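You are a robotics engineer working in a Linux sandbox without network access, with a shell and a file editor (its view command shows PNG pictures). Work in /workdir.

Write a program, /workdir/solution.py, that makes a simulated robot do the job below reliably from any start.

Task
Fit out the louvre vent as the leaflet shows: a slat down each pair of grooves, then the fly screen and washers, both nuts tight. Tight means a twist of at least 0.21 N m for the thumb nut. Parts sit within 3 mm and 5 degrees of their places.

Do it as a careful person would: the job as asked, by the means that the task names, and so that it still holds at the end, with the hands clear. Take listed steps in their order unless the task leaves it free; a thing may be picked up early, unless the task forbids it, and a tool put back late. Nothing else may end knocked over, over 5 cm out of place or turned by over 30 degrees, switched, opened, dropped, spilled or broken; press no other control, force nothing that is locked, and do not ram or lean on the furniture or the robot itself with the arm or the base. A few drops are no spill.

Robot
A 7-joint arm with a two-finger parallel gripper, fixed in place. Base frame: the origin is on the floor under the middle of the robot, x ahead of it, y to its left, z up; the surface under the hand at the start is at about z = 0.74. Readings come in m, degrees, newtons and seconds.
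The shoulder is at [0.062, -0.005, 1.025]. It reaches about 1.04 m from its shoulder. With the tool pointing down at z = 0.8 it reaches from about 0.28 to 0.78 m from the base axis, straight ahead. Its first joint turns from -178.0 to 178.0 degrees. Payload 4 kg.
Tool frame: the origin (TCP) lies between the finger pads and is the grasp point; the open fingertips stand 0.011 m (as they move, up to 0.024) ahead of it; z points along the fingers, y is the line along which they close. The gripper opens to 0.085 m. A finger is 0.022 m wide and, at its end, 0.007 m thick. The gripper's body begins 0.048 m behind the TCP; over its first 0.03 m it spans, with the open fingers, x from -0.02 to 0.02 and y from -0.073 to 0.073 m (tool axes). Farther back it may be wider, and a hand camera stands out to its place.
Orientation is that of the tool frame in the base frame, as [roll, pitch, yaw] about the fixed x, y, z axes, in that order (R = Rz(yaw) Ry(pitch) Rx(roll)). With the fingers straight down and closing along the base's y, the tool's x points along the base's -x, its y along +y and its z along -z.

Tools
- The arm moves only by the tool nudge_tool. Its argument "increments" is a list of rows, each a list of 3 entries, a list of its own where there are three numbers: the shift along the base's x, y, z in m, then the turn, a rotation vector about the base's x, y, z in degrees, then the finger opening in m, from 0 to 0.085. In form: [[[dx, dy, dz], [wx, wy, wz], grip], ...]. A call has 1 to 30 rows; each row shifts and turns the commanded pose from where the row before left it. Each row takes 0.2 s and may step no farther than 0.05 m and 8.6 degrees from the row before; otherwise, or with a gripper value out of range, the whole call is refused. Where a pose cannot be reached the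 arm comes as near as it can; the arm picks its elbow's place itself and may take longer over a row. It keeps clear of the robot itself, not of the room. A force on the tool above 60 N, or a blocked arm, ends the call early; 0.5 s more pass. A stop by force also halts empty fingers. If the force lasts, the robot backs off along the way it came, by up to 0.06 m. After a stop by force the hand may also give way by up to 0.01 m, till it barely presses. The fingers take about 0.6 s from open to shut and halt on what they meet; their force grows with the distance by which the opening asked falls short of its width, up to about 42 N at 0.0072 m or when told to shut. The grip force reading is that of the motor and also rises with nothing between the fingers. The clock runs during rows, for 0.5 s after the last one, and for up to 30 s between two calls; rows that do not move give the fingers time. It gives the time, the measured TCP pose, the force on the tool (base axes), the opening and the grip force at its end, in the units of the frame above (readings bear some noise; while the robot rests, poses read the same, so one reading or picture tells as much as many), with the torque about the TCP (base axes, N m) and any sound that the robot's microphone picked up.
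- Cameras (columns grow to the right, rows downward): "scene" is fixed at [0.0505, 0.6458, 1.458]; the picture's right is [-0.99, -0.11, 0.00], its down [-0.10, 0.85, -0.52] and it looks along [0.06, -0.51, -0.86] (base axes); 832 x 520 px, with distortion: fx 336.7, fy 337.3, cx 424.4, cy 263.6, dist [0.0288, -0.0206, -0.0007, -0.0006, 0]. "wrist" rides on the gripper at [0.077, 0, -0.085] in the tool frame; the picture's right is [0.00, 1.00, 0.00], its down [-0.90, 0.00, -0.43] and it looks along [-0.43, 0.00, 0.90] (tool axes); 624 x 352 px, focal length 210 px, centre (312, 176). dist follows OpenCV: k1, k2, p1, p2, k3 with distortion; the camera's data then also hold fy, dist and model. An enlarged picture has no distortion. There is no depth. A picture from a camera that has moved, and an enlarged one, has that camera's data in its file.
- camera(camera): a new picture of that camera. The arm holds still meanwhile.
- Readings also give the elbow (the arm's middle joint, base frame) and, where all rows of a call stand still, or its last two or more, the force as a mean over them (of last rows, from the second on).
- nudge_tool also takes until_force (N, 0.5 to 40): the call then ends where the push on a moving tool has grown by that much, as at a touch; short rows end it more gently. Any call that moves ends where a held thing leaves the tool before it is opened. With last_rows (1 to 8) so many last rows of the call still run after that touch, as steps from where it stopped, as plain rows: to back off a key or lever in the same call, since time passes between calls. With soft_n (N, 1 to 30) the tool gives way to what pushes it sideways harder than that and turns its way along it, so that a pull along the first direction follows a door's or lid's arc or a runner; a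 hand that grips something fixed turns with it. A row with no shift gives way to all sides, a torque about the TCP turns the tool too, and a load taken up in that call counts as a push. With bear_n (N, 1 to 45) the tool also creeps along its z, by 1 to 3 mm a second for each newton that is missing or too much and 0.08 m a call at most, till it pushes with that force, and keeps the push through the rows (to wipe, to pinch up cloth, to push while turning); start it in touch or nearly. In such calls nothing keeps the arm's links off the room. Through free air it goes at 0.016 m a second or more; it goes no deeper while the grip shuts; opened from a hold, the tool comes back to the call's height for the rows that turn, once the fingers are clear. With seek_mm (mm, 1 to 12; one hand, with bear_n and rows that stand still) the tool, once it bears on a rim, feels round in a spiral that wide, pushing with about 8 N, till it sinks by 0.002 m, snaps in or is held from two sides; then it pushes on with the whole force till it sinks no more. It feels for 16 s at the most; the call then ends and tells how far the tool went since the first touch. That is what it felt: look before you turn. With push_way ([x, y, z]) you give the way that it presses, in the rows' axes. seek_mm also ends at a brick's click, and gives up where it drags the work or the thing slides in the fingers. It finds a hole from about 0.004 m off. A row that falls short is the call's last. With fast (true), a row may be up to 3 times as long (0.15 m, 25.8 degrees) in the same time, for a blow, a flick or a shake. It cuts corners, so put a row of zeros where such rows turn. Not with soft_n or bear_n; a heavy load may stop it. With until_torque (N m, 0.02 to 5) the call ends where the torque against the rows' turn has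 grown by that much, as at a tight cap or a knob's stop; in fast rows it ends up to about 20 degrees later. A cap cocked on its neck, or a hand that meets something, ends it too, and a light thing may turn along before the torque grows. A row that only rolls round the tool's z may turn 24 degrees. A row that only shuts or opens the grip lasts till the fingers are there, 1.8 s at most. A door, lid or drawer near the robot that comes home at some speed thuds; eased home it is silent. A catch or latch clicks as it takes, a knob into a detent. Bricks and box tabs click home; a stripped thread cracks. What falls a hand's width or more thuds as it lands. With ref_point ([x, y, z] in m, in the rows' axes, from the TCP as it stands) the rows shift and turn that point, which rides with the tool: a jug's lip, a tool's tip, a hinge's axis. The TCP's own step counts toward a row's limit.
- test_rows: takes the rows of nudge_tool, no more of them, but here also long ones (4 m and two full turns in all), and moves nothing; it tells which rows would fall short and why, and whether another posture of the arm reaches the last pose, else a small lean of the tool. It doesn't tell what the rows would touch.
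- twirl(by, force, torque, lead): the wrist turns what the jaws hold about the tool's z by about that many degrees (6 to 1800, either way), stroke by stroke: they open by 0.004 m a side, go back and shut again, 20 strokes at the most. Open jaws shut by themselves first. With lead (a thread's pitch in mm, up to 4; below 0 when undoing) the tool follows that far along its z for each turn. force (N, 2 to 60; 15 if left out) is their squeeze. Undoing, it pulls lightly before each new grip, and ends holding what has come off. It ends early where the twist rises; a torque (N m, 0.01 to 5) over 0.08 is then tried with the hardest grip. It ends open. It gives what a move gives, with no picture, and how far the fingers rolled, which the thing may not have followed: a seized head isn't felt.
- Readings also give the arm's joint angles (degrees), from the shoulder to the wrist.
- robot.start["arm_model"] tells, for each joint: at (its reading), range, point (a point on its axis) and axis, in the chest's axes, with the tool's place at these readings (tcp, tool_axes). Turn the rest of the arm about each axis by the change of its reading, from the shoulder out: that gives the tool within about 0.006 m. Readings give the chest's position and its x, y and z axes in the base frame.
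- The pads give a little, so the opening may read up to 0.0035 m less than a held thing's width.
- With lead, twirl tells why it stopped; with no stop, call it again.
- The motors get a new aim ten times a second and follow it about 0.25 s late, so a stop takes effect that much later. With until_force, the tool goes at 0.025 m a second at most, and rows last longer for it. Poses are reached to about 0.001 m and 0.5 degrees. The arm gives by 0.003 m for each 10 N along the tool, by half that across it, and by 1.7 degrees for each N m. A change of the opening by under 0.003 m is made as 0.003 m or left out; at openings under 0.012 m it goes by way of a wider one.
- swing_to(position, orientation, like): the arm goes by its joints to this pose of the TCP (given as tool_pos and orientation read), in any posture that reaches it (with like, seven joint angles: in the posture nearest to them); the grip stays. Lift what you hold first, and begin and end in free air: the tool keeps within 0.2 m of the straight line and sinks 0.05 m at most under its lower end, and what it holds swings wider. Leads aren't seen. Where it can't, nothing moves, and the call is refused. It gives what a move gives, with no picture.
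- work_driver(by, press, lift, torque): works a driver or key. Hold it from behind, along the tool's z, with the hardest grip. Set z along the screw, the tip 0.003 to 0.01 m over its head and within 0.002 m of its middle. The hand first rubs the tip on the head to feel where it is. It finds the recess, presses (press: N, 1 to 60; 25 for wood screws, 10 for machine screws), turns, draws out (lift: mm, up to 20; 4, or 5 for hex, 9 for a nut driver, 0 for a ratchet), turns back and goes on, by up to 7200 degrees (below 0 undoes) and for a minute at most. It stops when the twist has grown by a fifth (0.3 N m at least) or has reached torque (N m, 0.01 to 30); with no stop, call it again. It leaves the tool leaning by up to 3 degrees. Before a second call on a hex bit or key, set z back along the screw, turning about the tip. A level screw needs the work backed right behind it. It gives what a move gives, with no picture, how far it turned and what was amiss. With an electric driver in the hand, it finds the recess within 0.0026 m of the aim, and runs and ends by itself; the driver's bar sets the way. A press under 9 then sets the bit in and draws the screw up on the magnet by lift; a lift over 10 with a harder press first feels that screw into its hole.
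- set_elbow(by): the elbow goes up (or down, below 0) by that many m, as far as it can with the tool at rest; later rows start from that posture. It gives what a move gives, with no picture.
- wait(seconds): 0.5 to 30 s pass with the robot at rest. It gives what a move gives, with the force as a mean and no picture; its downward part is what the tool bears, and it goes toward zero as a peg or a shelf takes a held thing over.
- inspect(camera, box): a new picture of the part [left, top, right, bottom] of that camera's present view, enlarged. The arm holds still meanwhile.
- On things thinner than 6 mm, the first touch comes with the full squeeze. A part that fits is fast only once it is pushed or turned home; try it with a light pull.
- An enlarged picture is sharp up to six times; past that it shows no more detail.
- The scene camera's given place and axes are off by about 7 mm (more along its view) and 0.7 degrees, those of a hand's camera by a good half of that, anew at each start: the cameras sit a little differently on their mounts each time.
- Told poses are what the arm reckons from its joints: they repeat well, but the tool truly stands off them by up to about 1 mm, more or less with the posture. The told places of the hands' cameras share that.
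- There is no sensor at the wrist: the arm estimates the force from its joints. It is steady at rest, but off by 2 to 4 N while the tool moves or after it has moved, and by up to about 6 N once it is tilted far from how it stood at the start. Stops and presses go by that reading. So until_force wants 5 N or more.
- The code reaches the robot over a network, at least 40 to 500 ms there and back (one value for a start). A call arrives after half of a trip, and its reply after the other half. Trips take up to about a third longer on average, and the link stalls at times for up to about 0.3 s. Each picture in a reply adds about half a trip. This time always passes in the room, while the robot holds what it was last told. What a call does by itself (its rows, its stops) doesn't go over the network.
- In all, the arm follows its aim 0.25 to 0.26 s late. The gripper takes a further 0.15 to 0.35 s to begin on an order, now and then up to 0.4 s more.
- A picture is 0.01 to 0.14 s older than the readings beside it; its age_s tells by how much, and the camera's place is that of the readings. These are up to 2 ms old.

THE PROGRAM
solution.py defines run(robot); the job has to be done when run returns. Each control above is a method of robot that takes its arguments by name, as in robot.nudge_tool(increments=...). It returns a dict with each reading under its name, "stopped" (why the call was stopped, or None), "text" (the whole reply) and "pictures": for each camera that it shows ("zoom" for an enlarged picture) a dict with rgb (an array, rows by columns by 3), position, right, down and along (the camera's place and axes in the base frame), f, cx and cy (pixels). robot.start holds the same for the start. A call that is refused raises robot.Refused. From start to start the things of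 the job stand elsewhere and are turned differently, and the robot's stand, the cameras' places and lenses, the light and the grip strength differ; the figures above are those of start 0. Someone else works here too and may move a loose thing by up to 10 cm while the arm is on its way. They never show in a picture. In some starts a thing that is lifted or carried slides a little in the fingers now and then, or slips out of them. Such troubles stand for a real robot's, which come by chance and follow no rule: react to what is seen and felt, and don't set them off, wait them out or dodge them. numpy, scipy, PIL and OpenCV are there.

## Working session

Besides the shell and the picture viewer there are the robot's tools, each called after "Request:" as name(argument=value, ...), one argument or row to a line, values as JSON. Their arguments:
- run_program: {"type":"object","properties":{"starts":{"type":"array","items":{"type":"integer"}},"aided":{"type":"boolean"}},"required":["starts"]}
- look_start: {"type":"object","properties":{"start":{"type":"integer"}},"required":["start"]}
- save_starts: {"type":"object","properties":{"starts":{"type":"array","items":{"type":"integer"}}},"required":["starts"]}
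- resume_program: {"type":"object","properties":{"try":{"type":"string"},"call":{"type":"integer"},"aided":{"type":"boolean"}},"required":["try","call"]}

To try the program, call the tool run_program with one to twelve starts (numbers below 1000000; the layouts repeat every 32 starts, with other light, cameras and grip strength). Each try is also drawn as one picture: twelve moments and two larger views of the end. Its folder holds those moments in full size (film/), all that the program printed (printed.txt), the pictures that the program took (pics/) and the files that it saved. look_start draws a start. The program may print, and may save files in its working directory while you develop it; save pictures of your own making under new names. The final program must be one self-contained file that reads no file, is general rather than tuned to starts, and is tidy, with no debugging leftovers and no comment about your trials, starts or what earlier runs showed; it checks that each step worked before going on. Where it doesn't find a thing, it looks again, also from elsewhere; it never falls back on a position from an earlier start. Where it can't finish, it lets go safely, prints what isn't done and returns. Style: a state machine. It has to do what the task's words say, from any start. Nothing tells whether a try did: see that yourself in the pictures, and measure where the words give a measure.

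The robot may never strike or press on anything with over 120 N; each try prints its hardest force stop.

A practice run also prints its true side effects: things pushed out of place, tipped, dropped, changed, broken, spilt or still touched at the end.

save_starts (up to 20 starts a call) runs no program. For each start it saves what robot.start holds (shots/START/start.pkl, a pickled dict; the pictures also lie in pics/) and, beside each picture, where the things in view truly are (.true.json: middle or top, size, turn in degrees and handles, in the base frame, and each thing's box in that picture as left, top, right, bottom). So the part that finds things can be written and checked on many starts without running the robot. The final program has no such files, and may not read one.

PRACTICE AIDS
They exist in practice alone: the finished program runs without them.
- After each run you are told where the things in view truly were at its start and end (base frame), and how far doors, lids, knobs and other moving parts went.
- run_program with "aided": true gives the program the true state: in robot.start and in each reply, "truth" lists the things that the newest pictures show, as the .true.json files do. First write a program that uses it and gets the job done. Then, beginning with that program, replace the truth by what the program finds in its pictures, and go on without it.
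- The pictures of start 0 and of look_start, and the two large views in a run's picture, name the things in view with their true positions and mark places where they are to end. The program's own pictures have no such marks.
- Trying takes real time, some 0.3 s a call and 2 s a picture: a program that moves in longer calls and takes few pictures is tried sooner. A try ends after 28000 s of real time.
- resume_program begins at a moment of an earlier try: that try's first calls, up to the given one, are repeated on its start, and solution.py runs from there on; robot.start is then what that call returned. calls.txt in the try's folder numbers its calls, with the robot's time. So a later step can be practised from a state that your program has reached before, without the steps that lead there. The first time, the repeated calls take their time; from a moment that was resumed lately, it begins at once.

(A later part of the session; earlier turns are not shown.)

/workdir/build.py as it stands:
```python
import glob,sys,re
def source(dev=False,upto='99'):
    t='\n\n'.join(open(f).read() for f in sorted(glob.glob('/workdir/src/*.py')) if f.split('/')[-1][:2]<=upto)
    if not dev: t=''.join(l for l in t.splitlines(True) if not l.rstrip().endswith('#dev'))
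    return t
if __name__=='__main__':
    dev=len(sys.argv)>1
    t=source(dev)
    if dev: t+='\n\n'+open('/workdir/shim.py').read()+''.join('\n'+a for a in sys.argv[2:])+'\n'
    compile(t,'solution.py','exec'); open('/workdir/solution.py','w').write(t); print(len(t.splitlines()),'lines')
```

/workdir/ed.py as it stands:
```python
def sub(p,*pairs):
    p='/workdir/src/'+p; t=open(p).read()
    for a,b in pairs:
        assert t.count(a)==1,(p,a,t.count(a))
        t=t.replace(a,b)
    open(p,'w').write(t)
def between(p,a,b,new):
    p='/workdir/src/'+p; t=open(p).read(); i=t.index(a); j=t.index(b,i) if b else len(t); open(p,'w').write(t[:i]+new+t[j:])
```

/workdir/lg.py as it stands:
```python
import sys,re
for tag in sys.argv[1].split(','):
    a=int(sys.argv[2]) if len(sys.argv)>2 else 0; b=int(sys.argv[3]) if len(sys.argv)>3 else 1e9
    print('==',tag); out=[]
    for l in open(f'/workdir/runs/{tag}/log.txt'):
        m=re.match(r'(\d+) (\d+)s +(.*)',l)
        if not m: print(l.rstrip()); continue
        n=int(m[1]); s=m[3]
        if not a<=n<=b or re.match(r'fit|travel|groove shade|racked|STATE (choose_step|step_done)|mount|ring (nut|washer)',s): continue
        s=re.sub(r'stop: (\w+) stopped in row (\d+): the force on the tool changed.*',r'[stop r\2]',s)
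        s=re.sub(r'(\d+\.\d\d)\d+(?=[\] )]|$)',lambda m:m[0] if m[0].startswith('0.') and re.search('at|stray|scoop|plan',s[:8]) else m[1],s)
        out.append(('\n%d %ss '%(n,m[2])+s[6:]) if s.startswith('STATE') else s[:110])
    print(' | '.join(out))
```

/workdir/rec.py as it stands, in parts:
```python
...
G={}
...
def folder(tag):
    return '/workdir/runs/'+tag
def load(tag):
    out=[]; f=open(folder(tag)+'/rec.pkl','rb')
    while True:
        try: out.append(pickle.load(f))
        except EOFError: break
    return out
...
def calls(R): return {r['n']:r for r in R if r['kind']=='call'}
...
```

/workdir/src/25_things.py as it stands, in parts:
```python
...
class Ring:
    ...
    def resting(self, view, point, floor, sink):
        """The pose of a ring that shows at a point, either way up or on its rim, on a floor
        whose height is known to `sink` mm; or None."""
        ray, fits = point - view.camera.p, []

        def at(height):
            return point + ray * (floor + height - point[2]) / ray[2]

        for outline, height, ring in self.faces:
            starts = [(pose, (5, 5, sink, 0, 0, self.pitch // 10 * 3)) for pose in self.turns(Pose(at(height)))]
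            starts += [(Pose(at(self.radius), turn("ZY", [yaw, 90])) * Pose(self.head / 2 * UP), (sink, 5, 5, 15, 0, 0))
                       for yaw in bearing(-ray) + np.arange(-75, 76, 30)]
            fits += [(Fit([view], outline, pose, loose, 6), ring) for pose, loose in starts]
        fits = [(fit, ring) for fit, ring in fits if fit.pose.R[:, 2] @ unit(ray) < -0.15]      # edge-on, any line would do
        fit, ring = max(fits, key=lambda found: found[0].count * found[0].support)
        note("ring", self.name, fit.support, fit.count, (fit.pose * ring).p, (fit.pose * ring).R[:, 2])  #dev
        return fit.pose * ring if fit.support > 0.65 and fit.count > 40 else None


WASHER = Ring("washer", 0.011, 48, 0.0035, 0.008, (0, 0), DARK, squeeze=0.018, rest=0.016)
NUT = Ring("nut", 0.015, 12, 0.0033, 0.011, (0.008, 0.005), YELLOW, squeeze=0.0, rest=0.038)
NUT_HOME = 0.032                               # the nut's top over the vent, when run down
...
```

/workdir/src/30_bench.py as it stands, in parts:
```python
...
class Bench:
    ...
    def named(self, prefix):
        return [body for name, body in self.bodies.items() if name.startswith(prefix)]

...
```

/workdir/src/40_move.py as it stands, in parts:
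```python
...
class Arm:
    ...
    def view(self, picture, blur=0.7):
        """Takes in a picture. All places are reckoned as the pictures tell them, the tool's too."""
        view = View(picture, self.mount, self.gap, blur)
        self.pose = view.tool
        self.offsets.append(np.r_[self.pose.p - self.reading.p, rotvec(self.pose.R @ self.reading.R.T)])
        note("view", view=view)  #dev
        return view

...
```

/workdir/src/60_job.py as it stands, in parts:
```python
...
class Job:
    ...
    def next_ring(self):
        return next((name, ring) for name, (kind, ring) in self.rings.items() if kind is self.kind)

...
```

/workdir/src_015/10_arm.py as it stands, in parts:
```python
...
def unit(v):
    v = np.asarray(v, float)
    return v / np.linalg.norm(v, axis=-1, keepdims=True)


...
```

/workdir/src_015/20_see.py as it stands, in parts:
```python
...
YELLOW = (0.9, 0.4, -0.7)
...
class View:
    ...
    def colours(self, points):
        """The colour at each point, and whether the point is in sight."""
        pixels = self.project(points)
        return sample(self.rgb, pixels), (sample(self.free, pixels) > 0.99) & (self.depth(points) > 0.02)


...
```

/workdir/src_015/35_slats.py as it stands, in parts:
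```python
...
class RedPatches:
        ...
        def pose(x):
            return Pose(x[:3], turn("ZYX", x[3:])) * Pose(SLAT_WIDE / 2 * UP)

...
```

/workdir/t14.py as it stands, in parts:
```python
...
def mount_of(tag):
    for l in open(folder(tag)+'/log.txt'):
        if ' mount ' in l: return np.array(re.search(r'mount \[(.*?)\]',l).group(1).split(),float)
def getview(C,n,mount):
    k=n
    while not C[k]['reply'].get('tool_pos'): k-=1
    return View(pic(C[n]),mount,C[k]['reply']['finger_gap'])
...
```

View /workdir/v2.png

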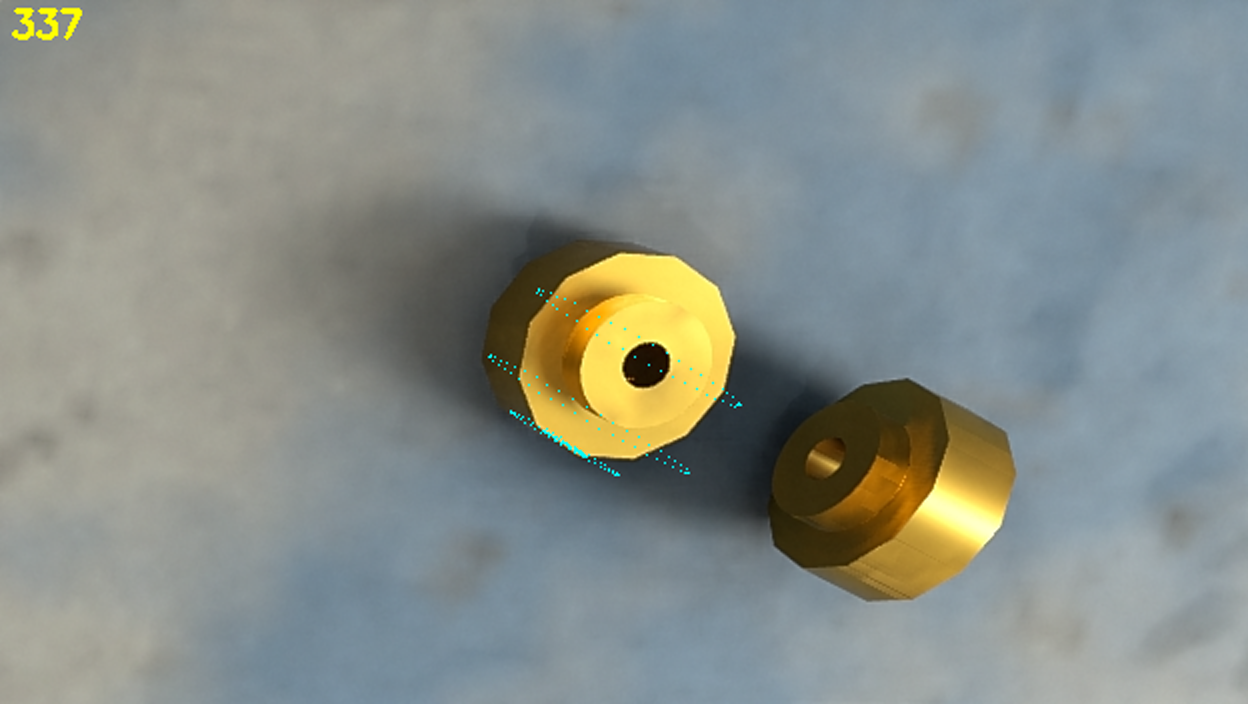

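View /workdir/v1.png

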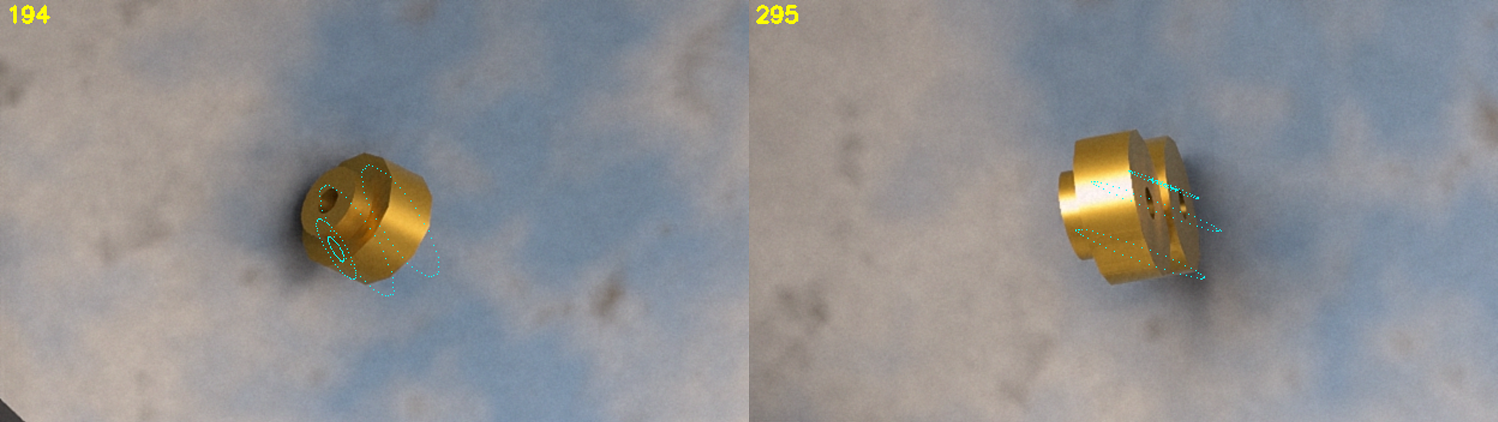

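```bash
cd /workdir; cat t14.py | head -30; python - <<'E'
from ed import *
sub('25_things.py',("(0.008, 0.005), YELLOW","(0.009, 0.005), YELLOW"))
E
cat > t31.py <<'E'
from t14 import *
for tag in sys.argv[1:]:
    R=load(tag); C=calls(R); m=mount_of(tag); seen=[]
    for l in open(folder(tag)+'/log.txt'):
        g=re.match(r'(\d+) \d+s ring (nut|washer) (\S+) (\d+) \[(.*?)\] \[(.*?)\]',l)
        if not g or float(g[3])<0.4 or g[2]!='nut': continue
        p=np.array(g[5].split(),float); ax=np.array(g[6].split(),float); n=int(g[1])
        if ax[2]>.9 and float(g[3])>.85: continue
        v=getview(C,n,m)
        out=[]
        class F(Fit):
            def __init__(s,*a): super().__init__(*a); out.append(s)
        G['Fit']=F
        ray=v.camera.R[:,2]; pt=v.camera.p+ray*(0.756-v.camera.p[2])/ray[2]
        ring=NUT.resting(v,pt,0.74,0)
        b=max((f for f in out if f.pose.R[:,2]@unit(ray)<-0.15),key=lambda f:f.count*f.support)
        print(tag,n,g[3],g[4],p.round(3),ax.round(1),'->',round(b.support,2),b.count,ring and ring.R[:,2].round(1))
E
python t31.py 022_start3 022_start6 021_start14
```

```text
from rec import *
import re
def mount_of(tag):
    for l in open(folder(tag)+'/log.txt'):
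        if ' mount ' in l: return np.array(re.search(r'mount \[(.*?)\]',l).group(1).split(),float)
def getview(C,n,mount):
    k=n
    while not C[k]['reply'].get('tool_pos'): k-=1
    return View(pic(C[n]),mount,C[k]['reply']['finger_gap'])
def polygon(radius,sides,colour,drop=0.0,height=0.0):
    ring=[radius*along_bearing(a)+height*UP for a in (np.arange(sides)+0.5)*360/sides]
    L=[Outline.line(ring[i-1],ring[i],colour,drop,0.0015,0.001) for i in range(sides)]
    return sum(L[1:],L[0])
if __name__=='__main__':
  for tag in ['012_start3','012_start6','012_start2']:
    R=load(tag); C=calls(R); m=mount_of(tag)
    F=[r for r in R if r['kind']=='fit' and 'take_ring' in r['text'] and np.abs(r['outline'][0]).max()>0.014]
    for g in (F[:3],F[3:6]):
        V=[getview(C,r['n'],m) for r in g]; p0=Pose(*g[-1]['pose'])
        for Rr,rr in [(0.0149,0.0032),(0.015,0.0032),(0.015,0.0033),(0.015,0.0034),(0.0151,0.0033)]:
            o=polygon(Rr,12,ANY,0.016)+polygon(Rr,12,ANY,-0.016,-0.016)+Outline.circle(rr,ANY,hole=True,count=32)
            out=[]
            for v in V:
                f=best_fit([v],o,[p0*Pose.flat(0,0,0,a) for a in (0,10,20)],(3,3,3,0,3,10),2)
                out.append('%s t%.1f y%.1f s%.2f/%d'%(np.round(p0.into(f.pose.p)*1e3,2),rotvec(p0.R.T@f.pose.R)[1],f.pose.yaw%30,f.support,f.count))
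            print(tag,g[0]['n'],Rr,rr,*out)
022_start3 221 0.9138 106 [ 0.412 -0.111  0.755] [-0.3 -1.   0. ] -> 0.0 0 None
022_start3 287 0.8793 102 [ 0.412 -0.111  0.755] [-0.3 -1.   0. ] -> 0.0 0 None
022_start3 295 0.6983 81 [0.394 0.077 0.811] [0. 0. 1.] -> 0.52 15 None
022_start3 296 0.6333 76 [0.429 0.082 0.814] [-0.4  0.9  0. ] -> 0.0 0 None
022_start3 297 0.5123 83 [0.402 0.253 0.806] [-0.5  0.8 -0. ] -> 0.0 0 None
022_start3 303 0.6923 72 [0.419 0.238 0.808] [0. 0. 1.] -> 0.0 0 None
022_start3 304 0.5427 89 [0.491 0.186 0.814] [ 0.6  0.8 -0. ] -> 0.0 0 None
022_start3 305 0.6771 65 [0.408 0.177 0.815] [0. 0. 1.] -> 0.26 41 None
022_start3 311 0.6250 70 [0.537 0.074 0.808] [0. 0. 1.] -> 0.0 0 None
022_start3 312 0.5569 93 [0.537 0.177 0.801] [ 0.9  0.5 -0. ] -> 0.0 0 None
022_start3 313 0.6944 75 [0.516 0.129 0.811] [0. 0. 1.] -> 0.0 0 None
022_start3 337 0.7117 116 [ 0.563 -0.131  0.74 ] [ 0. -0. -1.] -> 0.0 0 None
022_start3 377 0.6875 77 [0.377 0.24  0.811] [0. 0. 1.] -> 0.0 0 None
022_start3 378 0.7241 84 [0.408 0.077 0.811] [0. 0. 1.] -> 0.0 0 None
022_start3 379 0.5517 64 [0.426 0.244 0.816] [0. 0. 1.] -> 0.0 0 None
022_start3 380 0.7407 80 [0.434 0.08  0.811] [0. 0. 1.] -> 0.0 0 None
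022_start3 386 0.6667 72 [0.391 0.174 0.813] [0. 0. 1.] -> 0.28 44 None
022_start3 387 0.7500 78 [0.386 0.083 0.812] [0. 0. 1.] -> 0.32 10 None
022_start3 388 0.6667 72 [0.51  0.129 0.812] [0. 0. 1.] -> 0.0 0 None
022_start3 393 0.7411 83 [0.534 0.08  0.811] [0. 0. 1.] -> 0.0 0 None
022_start3 394 0.6827 71 [0.534 0.172 0.809] [0. 0. 1.] -> 0.0 0 None
022_start3 395 0.6731 70 [0.536 0.131 0.804] [0. 0. 1.] -> 0.0 0 None
022_start3 409 0.7226 112 [ 0.563 -0.131  0.74 ] [ 0. -0. -1.] -> 0.0 0 None
022_start3 450 0.6121 71 [0.408 0.074 0.809] [0. 0. 1.] -> 0.0 0 None
022_start3 451 0.6759 73 [0.422 0.074 0.809] [0. 0. 1.] -> 0.0 0 None
022_start3 452 0.7596 79 [0.38  0.08  0.812] [0. 0. 1.] -> 0.83 5 None
022_start3 453 0.4431 74 [0.403 0.25  0.808] [-0.6  0.8 -0. ] -> 0.0 0 None
022_start3 459 0.6296 68 [0.502 0.174 0.81 ] [0. 0. 1.] -> 0.0 0 None
022_start3 460 0.6724 78 [0.396 0.074 0.808] [0. 0. 1.] -> 0.0 0 None
022_start3 461 0.7788 81 [0.471 0.077 0.812] [0. 0. 1.] -> 0.0 0 None
022_start3 467 0.5417 91 [0.534 0.121 0.809] [ 0.4 -0.9 -0. ] -> 0.0 0 None
022_start3 468 0.7069 82 [0.534 0.089 0.811] [0. 0. 1.] -> 0.0 0 None
022_start3 469 0.7130 77 [0.528 0.18  0.811] [0. 0. 1.] -> 0.0 0 None
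022_start3 484 0.7239 118 [ 0.563 -0.131  0.741] [ 0. -0. -1.] -> 0.0 0 None
022_start3 524 0.6250 70 [0.374 0.24  0.81 ] [0. 0. 1.] -> 0.0 0 None
022_start3 525 0.7404 77 [0.377 0.08  0.812] [0. 0. 1.] -> 0.71 12 None
022_start3 526 0.7404 77 [0.428 0.08  0.811] [0. 0. 1.] -> 0.0 0 None
022_start3 527 0.5298 89 [0.4   0.076 0.811] [-0.8 -0.6 -0. ] -> 0.77 20 None
022_start3 533 0.7155 83 [0.402 0.08  0.811] [0. 0. 1.] -> 1.0 5 None
022_start3 534 0.6667 64 [0.417 0.18  0.81 ] [0. 0. 1.] -> 0.27 37 None
022_start3 539 0.4810 76 [0.534 0.171 0.811] [ 1.  0. -0.] -> 0.0 0 None
022_start3 540 0.6724 78 [0.528 0.211 0.811] [0. 0. 1.] -> 0.0 0 None
022_start3 541 0.5808 97 [0.53  0.077 0.804] [ 0.9 -0.5 -0. ] -> 0.0 0 None
022_start3 542 0.5569 93 [0.546 0.173 0.811] [ 1. -0. -0.] -> 0.0 0 None
022_start3 556 0.7301 119 [ 0.562 -0.131  0.74 ] [ 0. -0. -1.] -> 0.0 0 None
022_start3 594 0.4405 74 [0.388 0.249 0.813] [ 0.2  1.  -0. ] -> 0.0 0 None
022_start3 595 0.7981 83 [0.383 0.083 0.812] [0. 0. 1.] -> 0.29 10 None
022_start3 596 0.6724 78 [0.416 0.073 0.81 ] [0. 0. 1.] -> 0.0 0 None
022_start3 597 0.6667 72 [0.419 0.238 0.808] [0. 0. 1.] -> 0.0 0 None
022_start3 603 0.7500 81 [0.437 0.08  0.811] [0. 0. 1.] -> 0.0 0 None
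022_start3 609 0.5210 87 [0.539 0.177 0.812] [ 1.  0. -0.] -> 0.0 0 None
022_start3 610 0.5868 98 [0.532 0.078 0.81 ] [ 0.9 -0.5 -0. ] -> 0.0 0 None
022_start3 611 0.6635 69 [0.536 0.126 0.81 ] [0. 0. 1.] -> 0.0 0 None
022_start6 194 0.5886 93 [ 0.426 -0.254  0.756] [-0.5 -0.8 -0. ] -> 0.0 0 None
022_start6 235 0.5000 84 [ 0.317 -0.07   0.81 ] [-1.  0. -0.] -> 0.27 21 None
022_start6 236 0.4524 76 [0.388 0.1   0.812] [ 0.6  0.8 -0. ] -> 0.0 0 None
022_start6 237 0.5741 62 [0.343 0.024 0.813] [0. 0. 1.] -> 0.23 37 None
022_start6 238 0.7596 79 [ 0.338 -0.067  0.812] [0. 0. 1.] -> 0.38 32 None
022_start6 244 0.6852 74 [ 0.409 -0.075  0.811] [0. 0. 1.] -> 0.0 0 None
022_start6 245 0.7222 78 [ 0.392 -0.067  0.811] [0. 0. 1.] -> 0.0 0 None
022_start6 251 0.6346 66 [ 0.483 -0.021  0.809] [0. 0. 1.] -> 0.0 0 None
022_start6 252 0.4671 78 [0.488 0.02  0.802] [ 0.8 -0.5 -0. ] -> 0.0 0 None
022_start6 253 0.6897 80 [0.477 0.062 0.81 ] [0. 0. 1.] -> 0.0 0 None
022_start6 254 0.5179 87 [ 0.488 -0.067  0.808] [ 0.6 -0.8 -0. ] -> 0.0 0 None
022_start6 295 0.6034 70 [ 0.43  -0.25   0.756] [-0.5 -0.8  0. ] -> 0.0 0 None
022_start6 325 0.6700 67 [0.36  0.036 0.812] [0. 0. 1.] -> 0.23 37 None
022_start6 326 0.4167 70 [0.388 0.097 0.822] [ 0.3  1.  -0. ] -> 0.0 0 None
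022_start6 328 0.7115 74 [ 0.335 -0.067  0.812] [0. 0. 1.] -> 0.43 9 None
022_start6 334 0.4072 68 [0.346 0.092 0.813] [-1.   0.1 -0. ] -> 0.0 0 None
022_start6 335 0.6638 77 [ 0.409 -0.075  0.81 ] [0. 0. 1.] -> 0.0 0 None
022_start6 341 0.5119 86 [ 0.482 -0.028  0.815] [ 0.5 -0.9 -0. ] -> 0.0 0 None
022_start6 342 0.4731 79 [0.491 0.02  0.802] [ 0.8 -0.5 -0. ] -> 0.0 0 None
022_start6 343 0.6786 76 [ 0.482 -0.066  0.812] [0. 0. 1.] -> 0.0 0 None
022_start6 344 0.5776 67 [0.48  0.061 0.818] [0. 0. 1.] -> 0.0 0 None
022_start6 375 0.6121 71 [ 0.43  -0.25   0.756] [-0.6 -0.8  0. ] -> 0.0 0 None
022_start6 406 0.4405 74 [0.357 0.102 0.806] [ 0.3  1.  -0. ] -> 0.0 0 None
022_start6 407 0.7115 74 [ 0.326 -0.068  0.81 ] [0. 0. 1.] -> 0.33 23 None
022_start6 408 0.7315 79 [ 0.378 -0.073  0.811] [0. 0. 1.] -> 0.67 4 None
022_start6 409 0.4200 63 [ 0.286 -0.037  0.81 ] [-0.9 -0.4 -0. ] -> 0.53 10 None
022_start6 415 0.6847 76 [ 0.409 -0.076  0.81 ] [0. 0. 1.] -> 0.0 0 None
022_start6 416 0.5417 65 [0.466 0.02  0.813] [-0.5 -0.9  0. ] -> 0.0 0 None
022_start6 421 0.6346 66 [ 0.483 -0.018  0.811] [0. 0. 1.] -> 0.0 0 None
022_start6 422 0.7407 80 [0.483 0.031 0.81 ] [0. 0. 1.] -> 0.0 0 None
022_start6 423 0.6293 73 [0.481 0.064 0.814] [0. 0. 1.] -> 0.0 0 None
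022_start6 447 0.4741 55 [ 0.429 -0.249  0.756] [-0.5 -0.8  0. ] -> 0.0 0 None
022_start6 478 0.5952 100 [ 0.318 -0.066  0.815] [-1. -0. -0.] -> 0.22 16 None
022_start6 479 0.5000 58 [0.354 0.095 0.814] [0. 0. 1.] -> 0.0 0 None
022_start6 480 0.5139 74 [0.341 0.024 0.8  ] [ 0. -0. -1.] -> 0.32 39 None
022_start6 481 0.6429 72 [ 0.359 -0.072  0.821] [0.7 0.8 0. ] -> 0.0 0 None
022_start6 487 0.7037 76 [ 0.412 -0.078  0.812] [0. 0. 1.] -> 0.0 0 None
022_start6 488 0.6638 77 [ 0.36  -0.076  0.809] [0. 0. 1.] -> 0.0 0 None
022_start6 489 0.4233 69 [0.335 0.027 0.824] [-0.9  0.5 -0. ] -> 0.28 33 None
022_start6 490 0.7212 75 [ 0.327 -0.067  0.813] [0. 0. 1.] -> 0.3 23 None
022_start6 496 0.6058 63 [0.485 0.024 0.802] [0. 0. 1.] -> 0.0 0 None
022_start6 497 0.4910 82 [ 0.485 -0.025  0.81 ] [ 0.4 -0.9 -0. ] -> 0.0 0 None
022_start6 498 0.6724 78 [0.476 0.062 0.812] [0. 0. 1.] -> 0.0 0 None
022_start6 499 0.5476 92 [ 0.482 -0.066  0.807] [ 0.1 -1.  -0. ] -> 0.0 0 None
022_start6 525 0.6207 72 [ 0.43  -0.25   0.756] [-0.6 -0.8  0. ] -> 0.0 0 None
022_start6 555 0.7500 78 [ 0.332 -0.067  0.813] [0. 0. 1.] -> 0.31 16 None
022_start6 556 0.4405 74 [0.387 0.098 0.82 ] [ 0.2  1.  -0. ] -> 0.0 0 None
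022_start6 557 0.5345 62 [0.356 0.096 0.812] [0. 0. 1.] -> 0.0 0 None
022_start6 563 0.6500 65 [0.363 0.036 0.812] [0. 0. 1.] -> 0.26 31 None
022_start6 564 0.4048 68 [0.348 0.092 0.817] [-1.   0.2 -0. ] -> 0.0 0 None
022_start6 565 0.4589 67 [0.383 0.093 0.802] [ 0. -0. -1.] -> 0.0 0 None
022_start6 566 0.4371 73 [0.42  0.102 0.803] [ 0.4  0.9 -0. ] -> 0.0 0 None
022_start6 572 0.6058 63 [ 0.483 -0.018  0.81 ] [0. 0. 1.] -> 0.0 0 None
022_start6 573 0.6635 69 [0.483 0.023 0.807] [0. 0. 1.] -> 0.0 0 None
022_start6 574 0.7069 82 [0.479 0.062 0.811] [0. 0. 1.] -> 0.0 0 None
022_start6 575 0.5298 89 [ 0.486 -0.065  0.802] [ 0.1 -1.  -0. ] -> 0.0 0 None
022_start6 601 0.6034 70 [ 0.43  -0.25   0.756] [-0.6 -0.8  0. ] -> 0.0 0 None
022_start6 634 0.5517 64 [0.357 0.096 0.812] [0. 0. 1.] -> 0.0 0 None
022_start6 636 0.6638 77 [ 0.326 -0.061  0.811] [0. 0. 1.] -> 0.24 22 None
022_start6 637 0.4417 53 [ 0.285 -0.034  0.812] [-0.9  0.5 -0. ] -> 0.53 10 None
022_start6 643 0.6638 77 [ 0.403 -0.078  0.813] [0. 0. 1.] -> 0.0 0 None
022_start6 644 0.7130 77 [ 0.392 -0.061  0.812] [0. 0. 1.] -> 0.0 0 None
022_start6 645 0.4464 75 [0.356 0.102 0.805] [ 0.3  1.  -0. ] -> 0.0 0 None
022_start6 646 0.7037 76 [ 0.358 -0.072  0.812] [0. 0. 1.] -> 1.0 7 None
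022_start6 652 0.6731 70 [ 0.48  -0.021  0.811] [0. 0. 1.] -> 0.0 0 None
022_start6 653 0.4702 79 [0.483 0.029 0.808] [ 0.4  0.9 -0. ] -> 0.0 0 None
022_start6 654 0.7222 78 [0.48  0.031 0.811] [0. 0. 1.] -> 0.0 0 None
022_start6 655 0.7019 73 [0.479 0.068 0.812] [0. 0. 1.] -> 0.0 0 None
021_start14 218 0.6265 104 [ 0.542 -0.212  0.756] [-0.9 -0.4 -0. ] -> 0.0 0 None
021_start14 224 0.7651 127 [ 0.542 -0.214  0.756] [-0.9 -0.4 -0. ] -> 0.0 0 None
```

```bash
cd /workdir; python rec.py 022_start3 292 293 294 295 305 378 -raw; python lg.py 022_start3 285 315 | head -40; grep -l "ring washer" runs/*/log.txt | head -20
```

```text
== 022_start3

runs/012_start1/log.txt
runs/012_start10/log.txt
runs/012_start2/log.txt
runs/012_start3/log.txt
runs/012_start6/log.txt
runs/013_start11/log.txt
runs/013_start13/log.txt
runs/013_start14/log.txt
runs/013_start15/log.txt
runs/013_start3/log.txt
runs/013_start9/log.txt
runs/014_start12/log.txt
runs/014_start16/log.txt
runs/014_start17/log.txt
runs/014_start20/log.txt
runs/014_start6/log.txt
runs/015_start5/log.txt
runs/017_start14/log.txt
runs/017_start2/log.txt
runs/018_start14/log.txtTraceback (most recent call last):
  File "/workdir/rec.py", line 40, in <module>
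    ims=[overlay(R,n,'-raw' not in opts,'-all' not in opts) for n in ns]
         ~~~~~~~^^^^^^^^^^^^^^^^^^^^^^^^^^^^^^^^^^^^^^^^^^^
  File "/workdir/rec.py", line 26, in overlay
    c=calls(R)[n]; p=pic(c); im=p['rgb'].copy()
                                ~^^^^^^^
TypeError: 'NoneType' object is not subscriptable
```

View /workdir/v1.png

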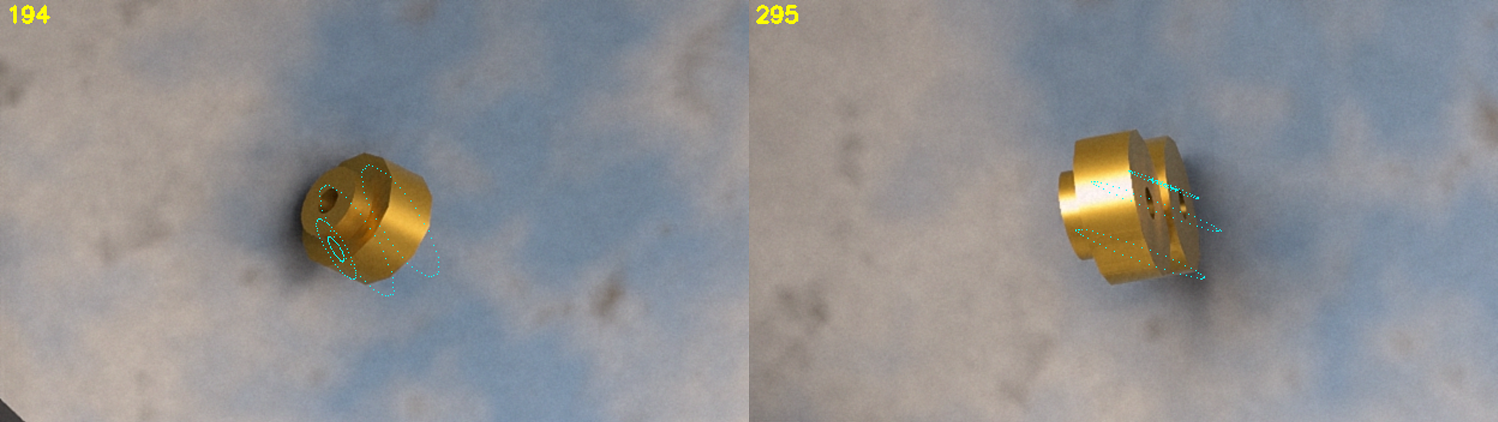

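```bash
cd /workdir; grep -v " fit " runs/022_start3/log.txt | awk '$1>=286 && $1<=302' | cut -c1-150; python rec.py 022_start3 294 295 299 305 -raw
```

```text
287 487s ring nut 0.8793 102 [0.4122 -0.1109 0.7554] [-0.2705 -0.9627 0.0000]
288 487s ring nut 0.1138 19 [0.2150 -0.5561 0.7554] [0.0626 -0.9980 -0.0000]
289 487s ring washer 0.1186 14 [0.2821 -0.5703 0.7514] [0.8559 0.5171 0.0000]
290 487s ring washer 0.0917 11 [0.2988 -0.5709 0.7514] [0.9972 0.0750 0.0000]
292 497s travel [0.3913 0.1507 0.9771] q [29 5 0 116 7 49 -34] legs 2 off 2
295 497s ring nut 0.6983 81 [0.3936 0.0771 0.8108] [0.0000 0.0000 1.00]
296 497s ring nut 0.6333 76 [0.4294 0.0823 0.8140] [-0.4427 0.8967 0.0000]
297 497s ring nut 0.5123 83 [0.4019 0.2526 0.8064] [-0.5322 0.8466 -0.0000]
298 497s ring washer 0.2373 28 [0.3686 0.2536 0.8095] [0.2679 -0.9634 0.0000]
299 497s ring washer 0.0948 11 [0.3799 0.0436 0.8116] [0.6254 0.7803 0.0000]
300 497s ring washer 0.2269 27 [0.3762 0.2522 0.8104] [-0.0394 -0.9992 0.0000]
301 497s ring washer 0.4253 37 [0.4106 0.1623 0.8108] [0.0000 0.0000 1.00]
```

View /workdir/v1.png

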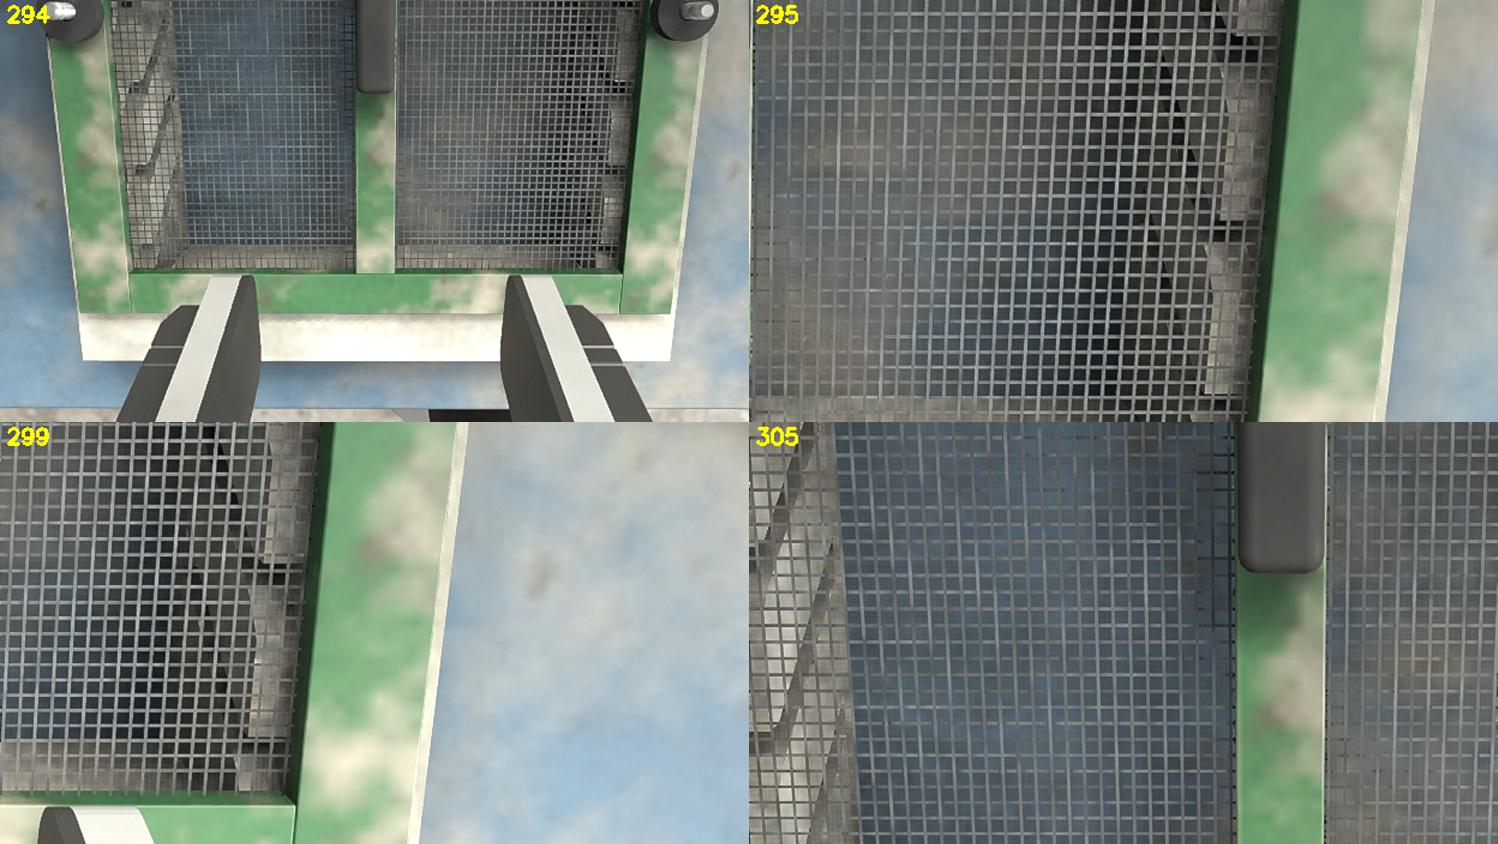

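```bash
cd /workdir; cat > t31.py <<'E'
from t14 import *
res=[]
for tag in sys.argv[1:]:
    R=load(tag); C=calls(R); m=mount_of(tag); seen=[]
    for l in open(folder(tag)+'/log.txt'):
        g=re.match(r'(\d+) \d+s ring (nut|washer) (\S+) (\d+) \[(.*?)\] \[(.*?)\]',l)
        if not g or float(g[3])<0.45: continue
        K=NUT if g[2]=='nut' else WASHER
        p=np.array(g[5].split(),float); ax=np.array(g[6].split(),float); n=int(g[1])
        if any(np.linalg.norm(p-q)<0.01 for q in seen): continue
        seen.append(p)
        v=getview(C,n,m)
        out=[]
        class F(Fit):
            def __init__(s,*a): super().__init__(*a); out.append(s)
        G['Fit']=F
        mid=v.camera.R@unit([*((v.size/2-v.centre)/v.f),1]); floor=0.74 if p[2]<0.79 else 0.799
        z=floor+K.height; pt=v.camera.p+mid*(z-v.camera.p[2])/mid[2]
        if np.linalg.norm(pt-p)>0.03: pt=p*[1,1,0]+[0,0,z]
        ring=K.resting(v,pt,floor,0 if floor<0.79 else 3)
        ray=unit(pt-v.camera.p)
        b=max((f for f in out if f.pose.R[:,2]@ray<-0.15),key=lambda f:f.count*f.support)
        rgb,sn=v.colours(b.pose.out(0.8*K.disc.points)); d=abs(np.diff(rgb.mean(1)))/v.level
        res.append((p[2]>0.79,b.support,'%s %d %s %s z%.3f %s -> %.2f %d %s rough %.3f %.3f'%(tag,n,g[2],g[3],p[2],ax.round(1),b.support,b.count,b.pose.R[:,2].round(1),np.median(d),np.percentile(d,75))))
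for r in sorted(res):
    if r[1]>0.55 or not r[0]: print(r[2])
E
python t31.py 022_start3 022_start6 021_start14 018_start14 2>&1 | cut -c1-140
```

```text
018_start14 120 washer 0.5339 z0.752 [1.  0.1 0. ] -> 0.14 17 [ 0.1 -1.   0. ] rough 0.007 0.013
018_start14 291 washer 0.5583 z0.752 [1.  0.1 0. ] -> 0.19 22 [-0.1  1.   0. ] rough 0.009 0.016
018_start14 226 nut 0.5179 z0.756 [-0.6 -0.8 -0. ] -> 0.22 37 [0.9 0.5 0. ] rough 0.016 0.034
018_start14 113 nut 0.7167 z0.756 [0.6 0.8 0. ] -> 0.23 38 [0.9 0.5 0. ] rough 0.015 0.029
018_start14 116 nut 0.7759 z0.756 [ 0.7 -0.7  0. ] -> 0.23 28 [1.  0.1 0. ] rough 0.016 0.022
018_start14 285 nut 0.6220 z0.756 [-0.7  0.7 -0. ] -> 0.23 39 [1.  0.1 0. ] rough 0.014 0.026
018_start14 115 nut 0.6159 z0.756 [-0.4 -0.9 -0. ] -> 0.24 28 [ 0.9 -0.3  0. ] rough 0.017 0.034
018_start14 170 nut 0.7000 z0.756 [-0.7 -0.7  0. ] -> 0.26 43 [-0.9 -0.3  0. ] rough 0.025 0.048
021_start14 106 washer 0.9550 z0.749 [0. 0. 1.] -> 0.27 32 [0.9 0.4 0. ] rough 0.007 0.019
018_start14 114 nut 0.5655 z0.756 [-0.8  0.6 -0. ] -> 0.33 39 [ 1. -0.  0.] rough 0.010 0.028
021_start14 219 washer 0.4874 z0.752 [1.  0.2 0. ] -> 0.35 41 [0.4 0.9 0. ] rough 0.015 0.045
018_start14 64 washer 0.8073 z0.749 [0. 0. 1.] -> 0.81 88 [0. 0. 1.] rough 0.006 0.011
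021_start14 61 washer 0.7982 z0.749 [0. 0. 1.] -> 0.81 88 [0. 0. 1.] rough 0.008 0.012
022_start6 194 nut 0.5886 z0.756 [-0.5 -0.8 -0. ] -> 0.84 132 [0.5 0.8 0. ] rough 0.009 0.016
022_start3 69 washer 0.8649 z0.747 [0. 0. 1.] -> 0.86 96 [0. 0. 1.] rough 0.005 0.009
018_start14 69 washer 0.8788 z0.749 [0. 0. 1.] -> 0.88 87 [0. 0. 1.] rough 0.005 0.010
021_start14 67 washer 0.8866 z0.749 [0. 0. 1.] -> 0.89 86 [0. 0. 1.] rough 0.006 0.011
022_start6 75 washer 0.9074 z0.747 [0. 0. 1.] -> 0.90 98 [0. 0. 1.] rough 0.012 0.019
021_start14 218 nut 0.6265 z0.756 [-0.9 -0.4 -0. ] -> 0.90 150 [0.9 0.4 0. ] rough 0.017 0.050
022_start3 337 nut 0.7117 z0.740 [ 0. -0. -1.] -> 0.97 152 [0. 0. 1.] rough 0.011 0.035
022_start6 108 washer 0.9792 z0.748 [0. 0. 1.] -> 0.98 94 [0. 0. 1.] rough 0.010 0.016
022_start3 100 washer 0.9820 z0.748 [0. 0. 1.] -> 0.98 109 [0. 0. 1.] rough 0.003 0.005
022_start6 74 nut 0.9828 z0.755 [0. 0. 1.] -> 0.98 114 [0. 0. 1.] rough 0.016 0.023
018_start14 62 nut 0.9907 z0.757 [0. 0. 1.] -> 0.99 107 [0. 0. 1.] rough 0.008 0.011
022_start6 69 nut 0.9722 z0.755 [0. 0. 1.] -> 0.99 107 [0. 0. 1.] rough 0.012 0.019
022_start3 62 washer 0.9908 z0.747 [0. 0. 1.] -> 0.99 108 [0. 0. 1.] rough 0.003 0.006
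022_start3 67 nut 0.9914 z0.755 [0. 0. 1.] -> 0.99 115 [0. 0. 1.] rough 0.006 0.010
018_start14 68 nut 1.00 z0.757 [0. 0. 1.] -> 1.00 104 [0. 0. 1.] rough 0.007 0.010
021_start14 189 nut 1.00 z0.757 [0. 0. 1.] -> 1.00 104 [0. 0. 1.] rough 0.004 0.007
021_start14 59 nut 1.00 z0.757 [0. 0. 1.] -> 1.00 108 [0. 0. 1.] rough 0.007 0.010
021_start14 66 nut 1.00 z0.757 [0. 0. 1.] -> 1.00 108 [0. 0. 1.] rough 0.007 0.011
022_start3 68 nut 1.00 z0.755 [0. 0. 1.] -> 1.00 100 [0. 0. 1.] rough 0.005 0.007
022_start6 70 washer 1.00 z0.747 [0. 0. 1.] -> 1.00 110 [0. 0. 1.] rough 0.009 0.018
022_start3 467 nut 0.5417 z0.809 [ 0.4 -0.9 -0. ] -> 0.56 88 [0. 0. 1.] rough 0.459 0.838
022_start6 251 nut 0.6346 z0.809 [0. 0. 1.] -> 0.57 90 [0. 0. 1.] rough 0.795 0.941
022_start3 311 nut 0.6250 z0.808 [0. 0. 1.] -> 0.57 92 [0. 0. 1.] rough 0.601 0.941
022_start3 459 nut 0.6296 z0.810 [0. 0. 1.] -> 0.58 83 [0. 0. 1.] rough 0.213 0.333
022_start3 317 washer 0.5932 z0.822 [-0.4  0.9  0. ] -> 0.59 70 [-0.2  1.   0. ] rough 0.288 0.680
022_start3 378 nut 0.7241 z0.811 [0. 0. 1.] -> 0.59 85 [0. 0. 1.] rough 0.311 0.473
022_start6 422 nut 0.7407 z0.810 [0. 0. 1.] -> 0.60 89 [0. 0. 1.] rough 0.584 0.728
022_start6 416 nut 0.5417 z0.813 [-0.5 -0.9  0. ] -> 0.60 88 [0. 0. 1.] rough 0.363 0.532
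022_start3 469 nut 0.7130 z0.811 [0. 0. 1.] -> 0.60 95 [0. 0. 1.] rough 0.461 0.575
022_start3 296 nut 0.6333 z0.814 [-0.4  0.9  0. ] -> 0.60 88 [0. 0. 1.] rough 0.337 0.586
022_start6 480 nut 0.5139 z0.800 [ 0. -0. -1.] -> 0.60 87 [0. 0. 1.] rough 0.057 0.102
022_start3 540 nut 0.6724 z0.811 [0. 0. 1.] -> 0.61 94 [0. 0. 1.] rough 0.280 0.548
022_start3 304 nut 0.5427 z0.814 [ 0.6  0.8 -0. ] -> 0.61 82 [0. 0. 1.] rough 0.143 0.310
022_start3 386 nut 0.6667 z0.813 [0. 0. 1.] -> 0.62 88 [0. 0. 1.] rough 0.148 0.258
022_start6 254 nut 0.5179 z0.807 [ 0.6 -0.8 -0. ] -> 0.62 72 [0. 0. 1.] rough 0.554 0.783
022_start3 313 nut 0.6944 z0.811 [0. 0. 1.] -> 0.62 92 [0. 0. 1.] rough 0.446 0.672
022_start3 395 nut 0.6731 z0.804 [0. 0. 1.] -> 0.63 66 [0. 0. 1.] rough 0.603 0.782
022_start6 253 nut 0.6897 z0.810 [0. 0. 1.] -> 0.65 75 [0. 0. 1.] rough 0.679 0.783
022_start3 379 nut 0.5517 z0.816 [0. 0. 1.] -> 0.65 70 [0. 0. 1.] rough 0.085 0.247
022_start6 488 nut 0.6638 z0.809 [0. 0. 1.] -> 0.66 76 [0. 0. 1.] rough 0.170 0.294
022_start6 481 nut 0.6429 z0.821 [0.7 0.8 0. ] -> 0.67 78 [0. 0. 1.] rough 0.201 0.304
022_start6 245 nut 0.7222 z0.811 [0. 0. 1.] -> 0.68 99 [0. 0. 1.] rough 0.204 0.324
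022_start3 377 nut 0.6875 z0.811 [0. 0. 1.] -> 0.69 77 [0. 0. 1.] rough 0.083 0.190
022_start3 295 nut 0.6983 z0.811 [0. 0. 1.] -> 0.70 81 [0. 0. 1.] rough 0.437 0.534
022_start3 305 nut 0.6771 z0.815 [0. 0. 1.] -> 0.71 71 [0. 0. 1.] rough 0.156 0.209
022_start6 244 nut 0.6852 z0.811 [0. 0. 1.] -> 0.72 84 [0. 0. 1.] rough 0.321 0.396
022_start6 325 nut 0.6700 z0.812 [0. 0. 1.] -> 0.74 74 [0. 0. 1.] rough 0.061 0.109
022_start3 387 nut 0.7500 z0.812 [0. 0. 1.] -> 0.74 77 [0. 0. 1.] rough 0.408 0.507
022_start6 238 nut 0.7596 z0.812 [0. 0. 1.] -> 0.74 77 [0. 0. 1.] rough 0.196 0.246
022_start6 490 nut 0.7212 z0.813 [0. 0. 1.] -> 0.74 77 [0. 0. 1.] rough 0.256 0.305
022_start6 408 nut 0.7315 z0.811 [0. 0. 1.] -> 0.75 81 [0. 0. 1.] rough 0.208 0.332
022_start3 461 nut 0.7788 z0.812 [0. 0. 1.] -> 0.77 80 [0. 0. 1.] rough 0.405 0.614
```

```bash
cd /workdir; python - <<'E'
from ed import *
sub('25_things.py',("""        return fit.pose * ring if fit.support > 0.65 and fit.count > 40 else None""",
"""        face = view.colours(fit.pose.out(0.8 * self.disc.points))[0].mean(1)
        smooth = np.median(abs(np.diff(face))) < 0.035 * view.level                             # mesh has edges all over
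        return fit.pose * ring if smooth and fit.support > 0.65 and fit.count > 40 else None"""))
sub('60_job.py',("""        return next((name, ring) for name, (kind, ring) in self.rings.items() if kind is self.kind)""",
"""        rings = [(name, ring) for name, (kind, ring) in self.rings.items() if kind is self.kind]
        return min(rings, key=lambda named: named[1].R[2, 2] < 0.9)"""))
E
cp -r src src_023; python build.py dev
```

```text
1968 lines
```

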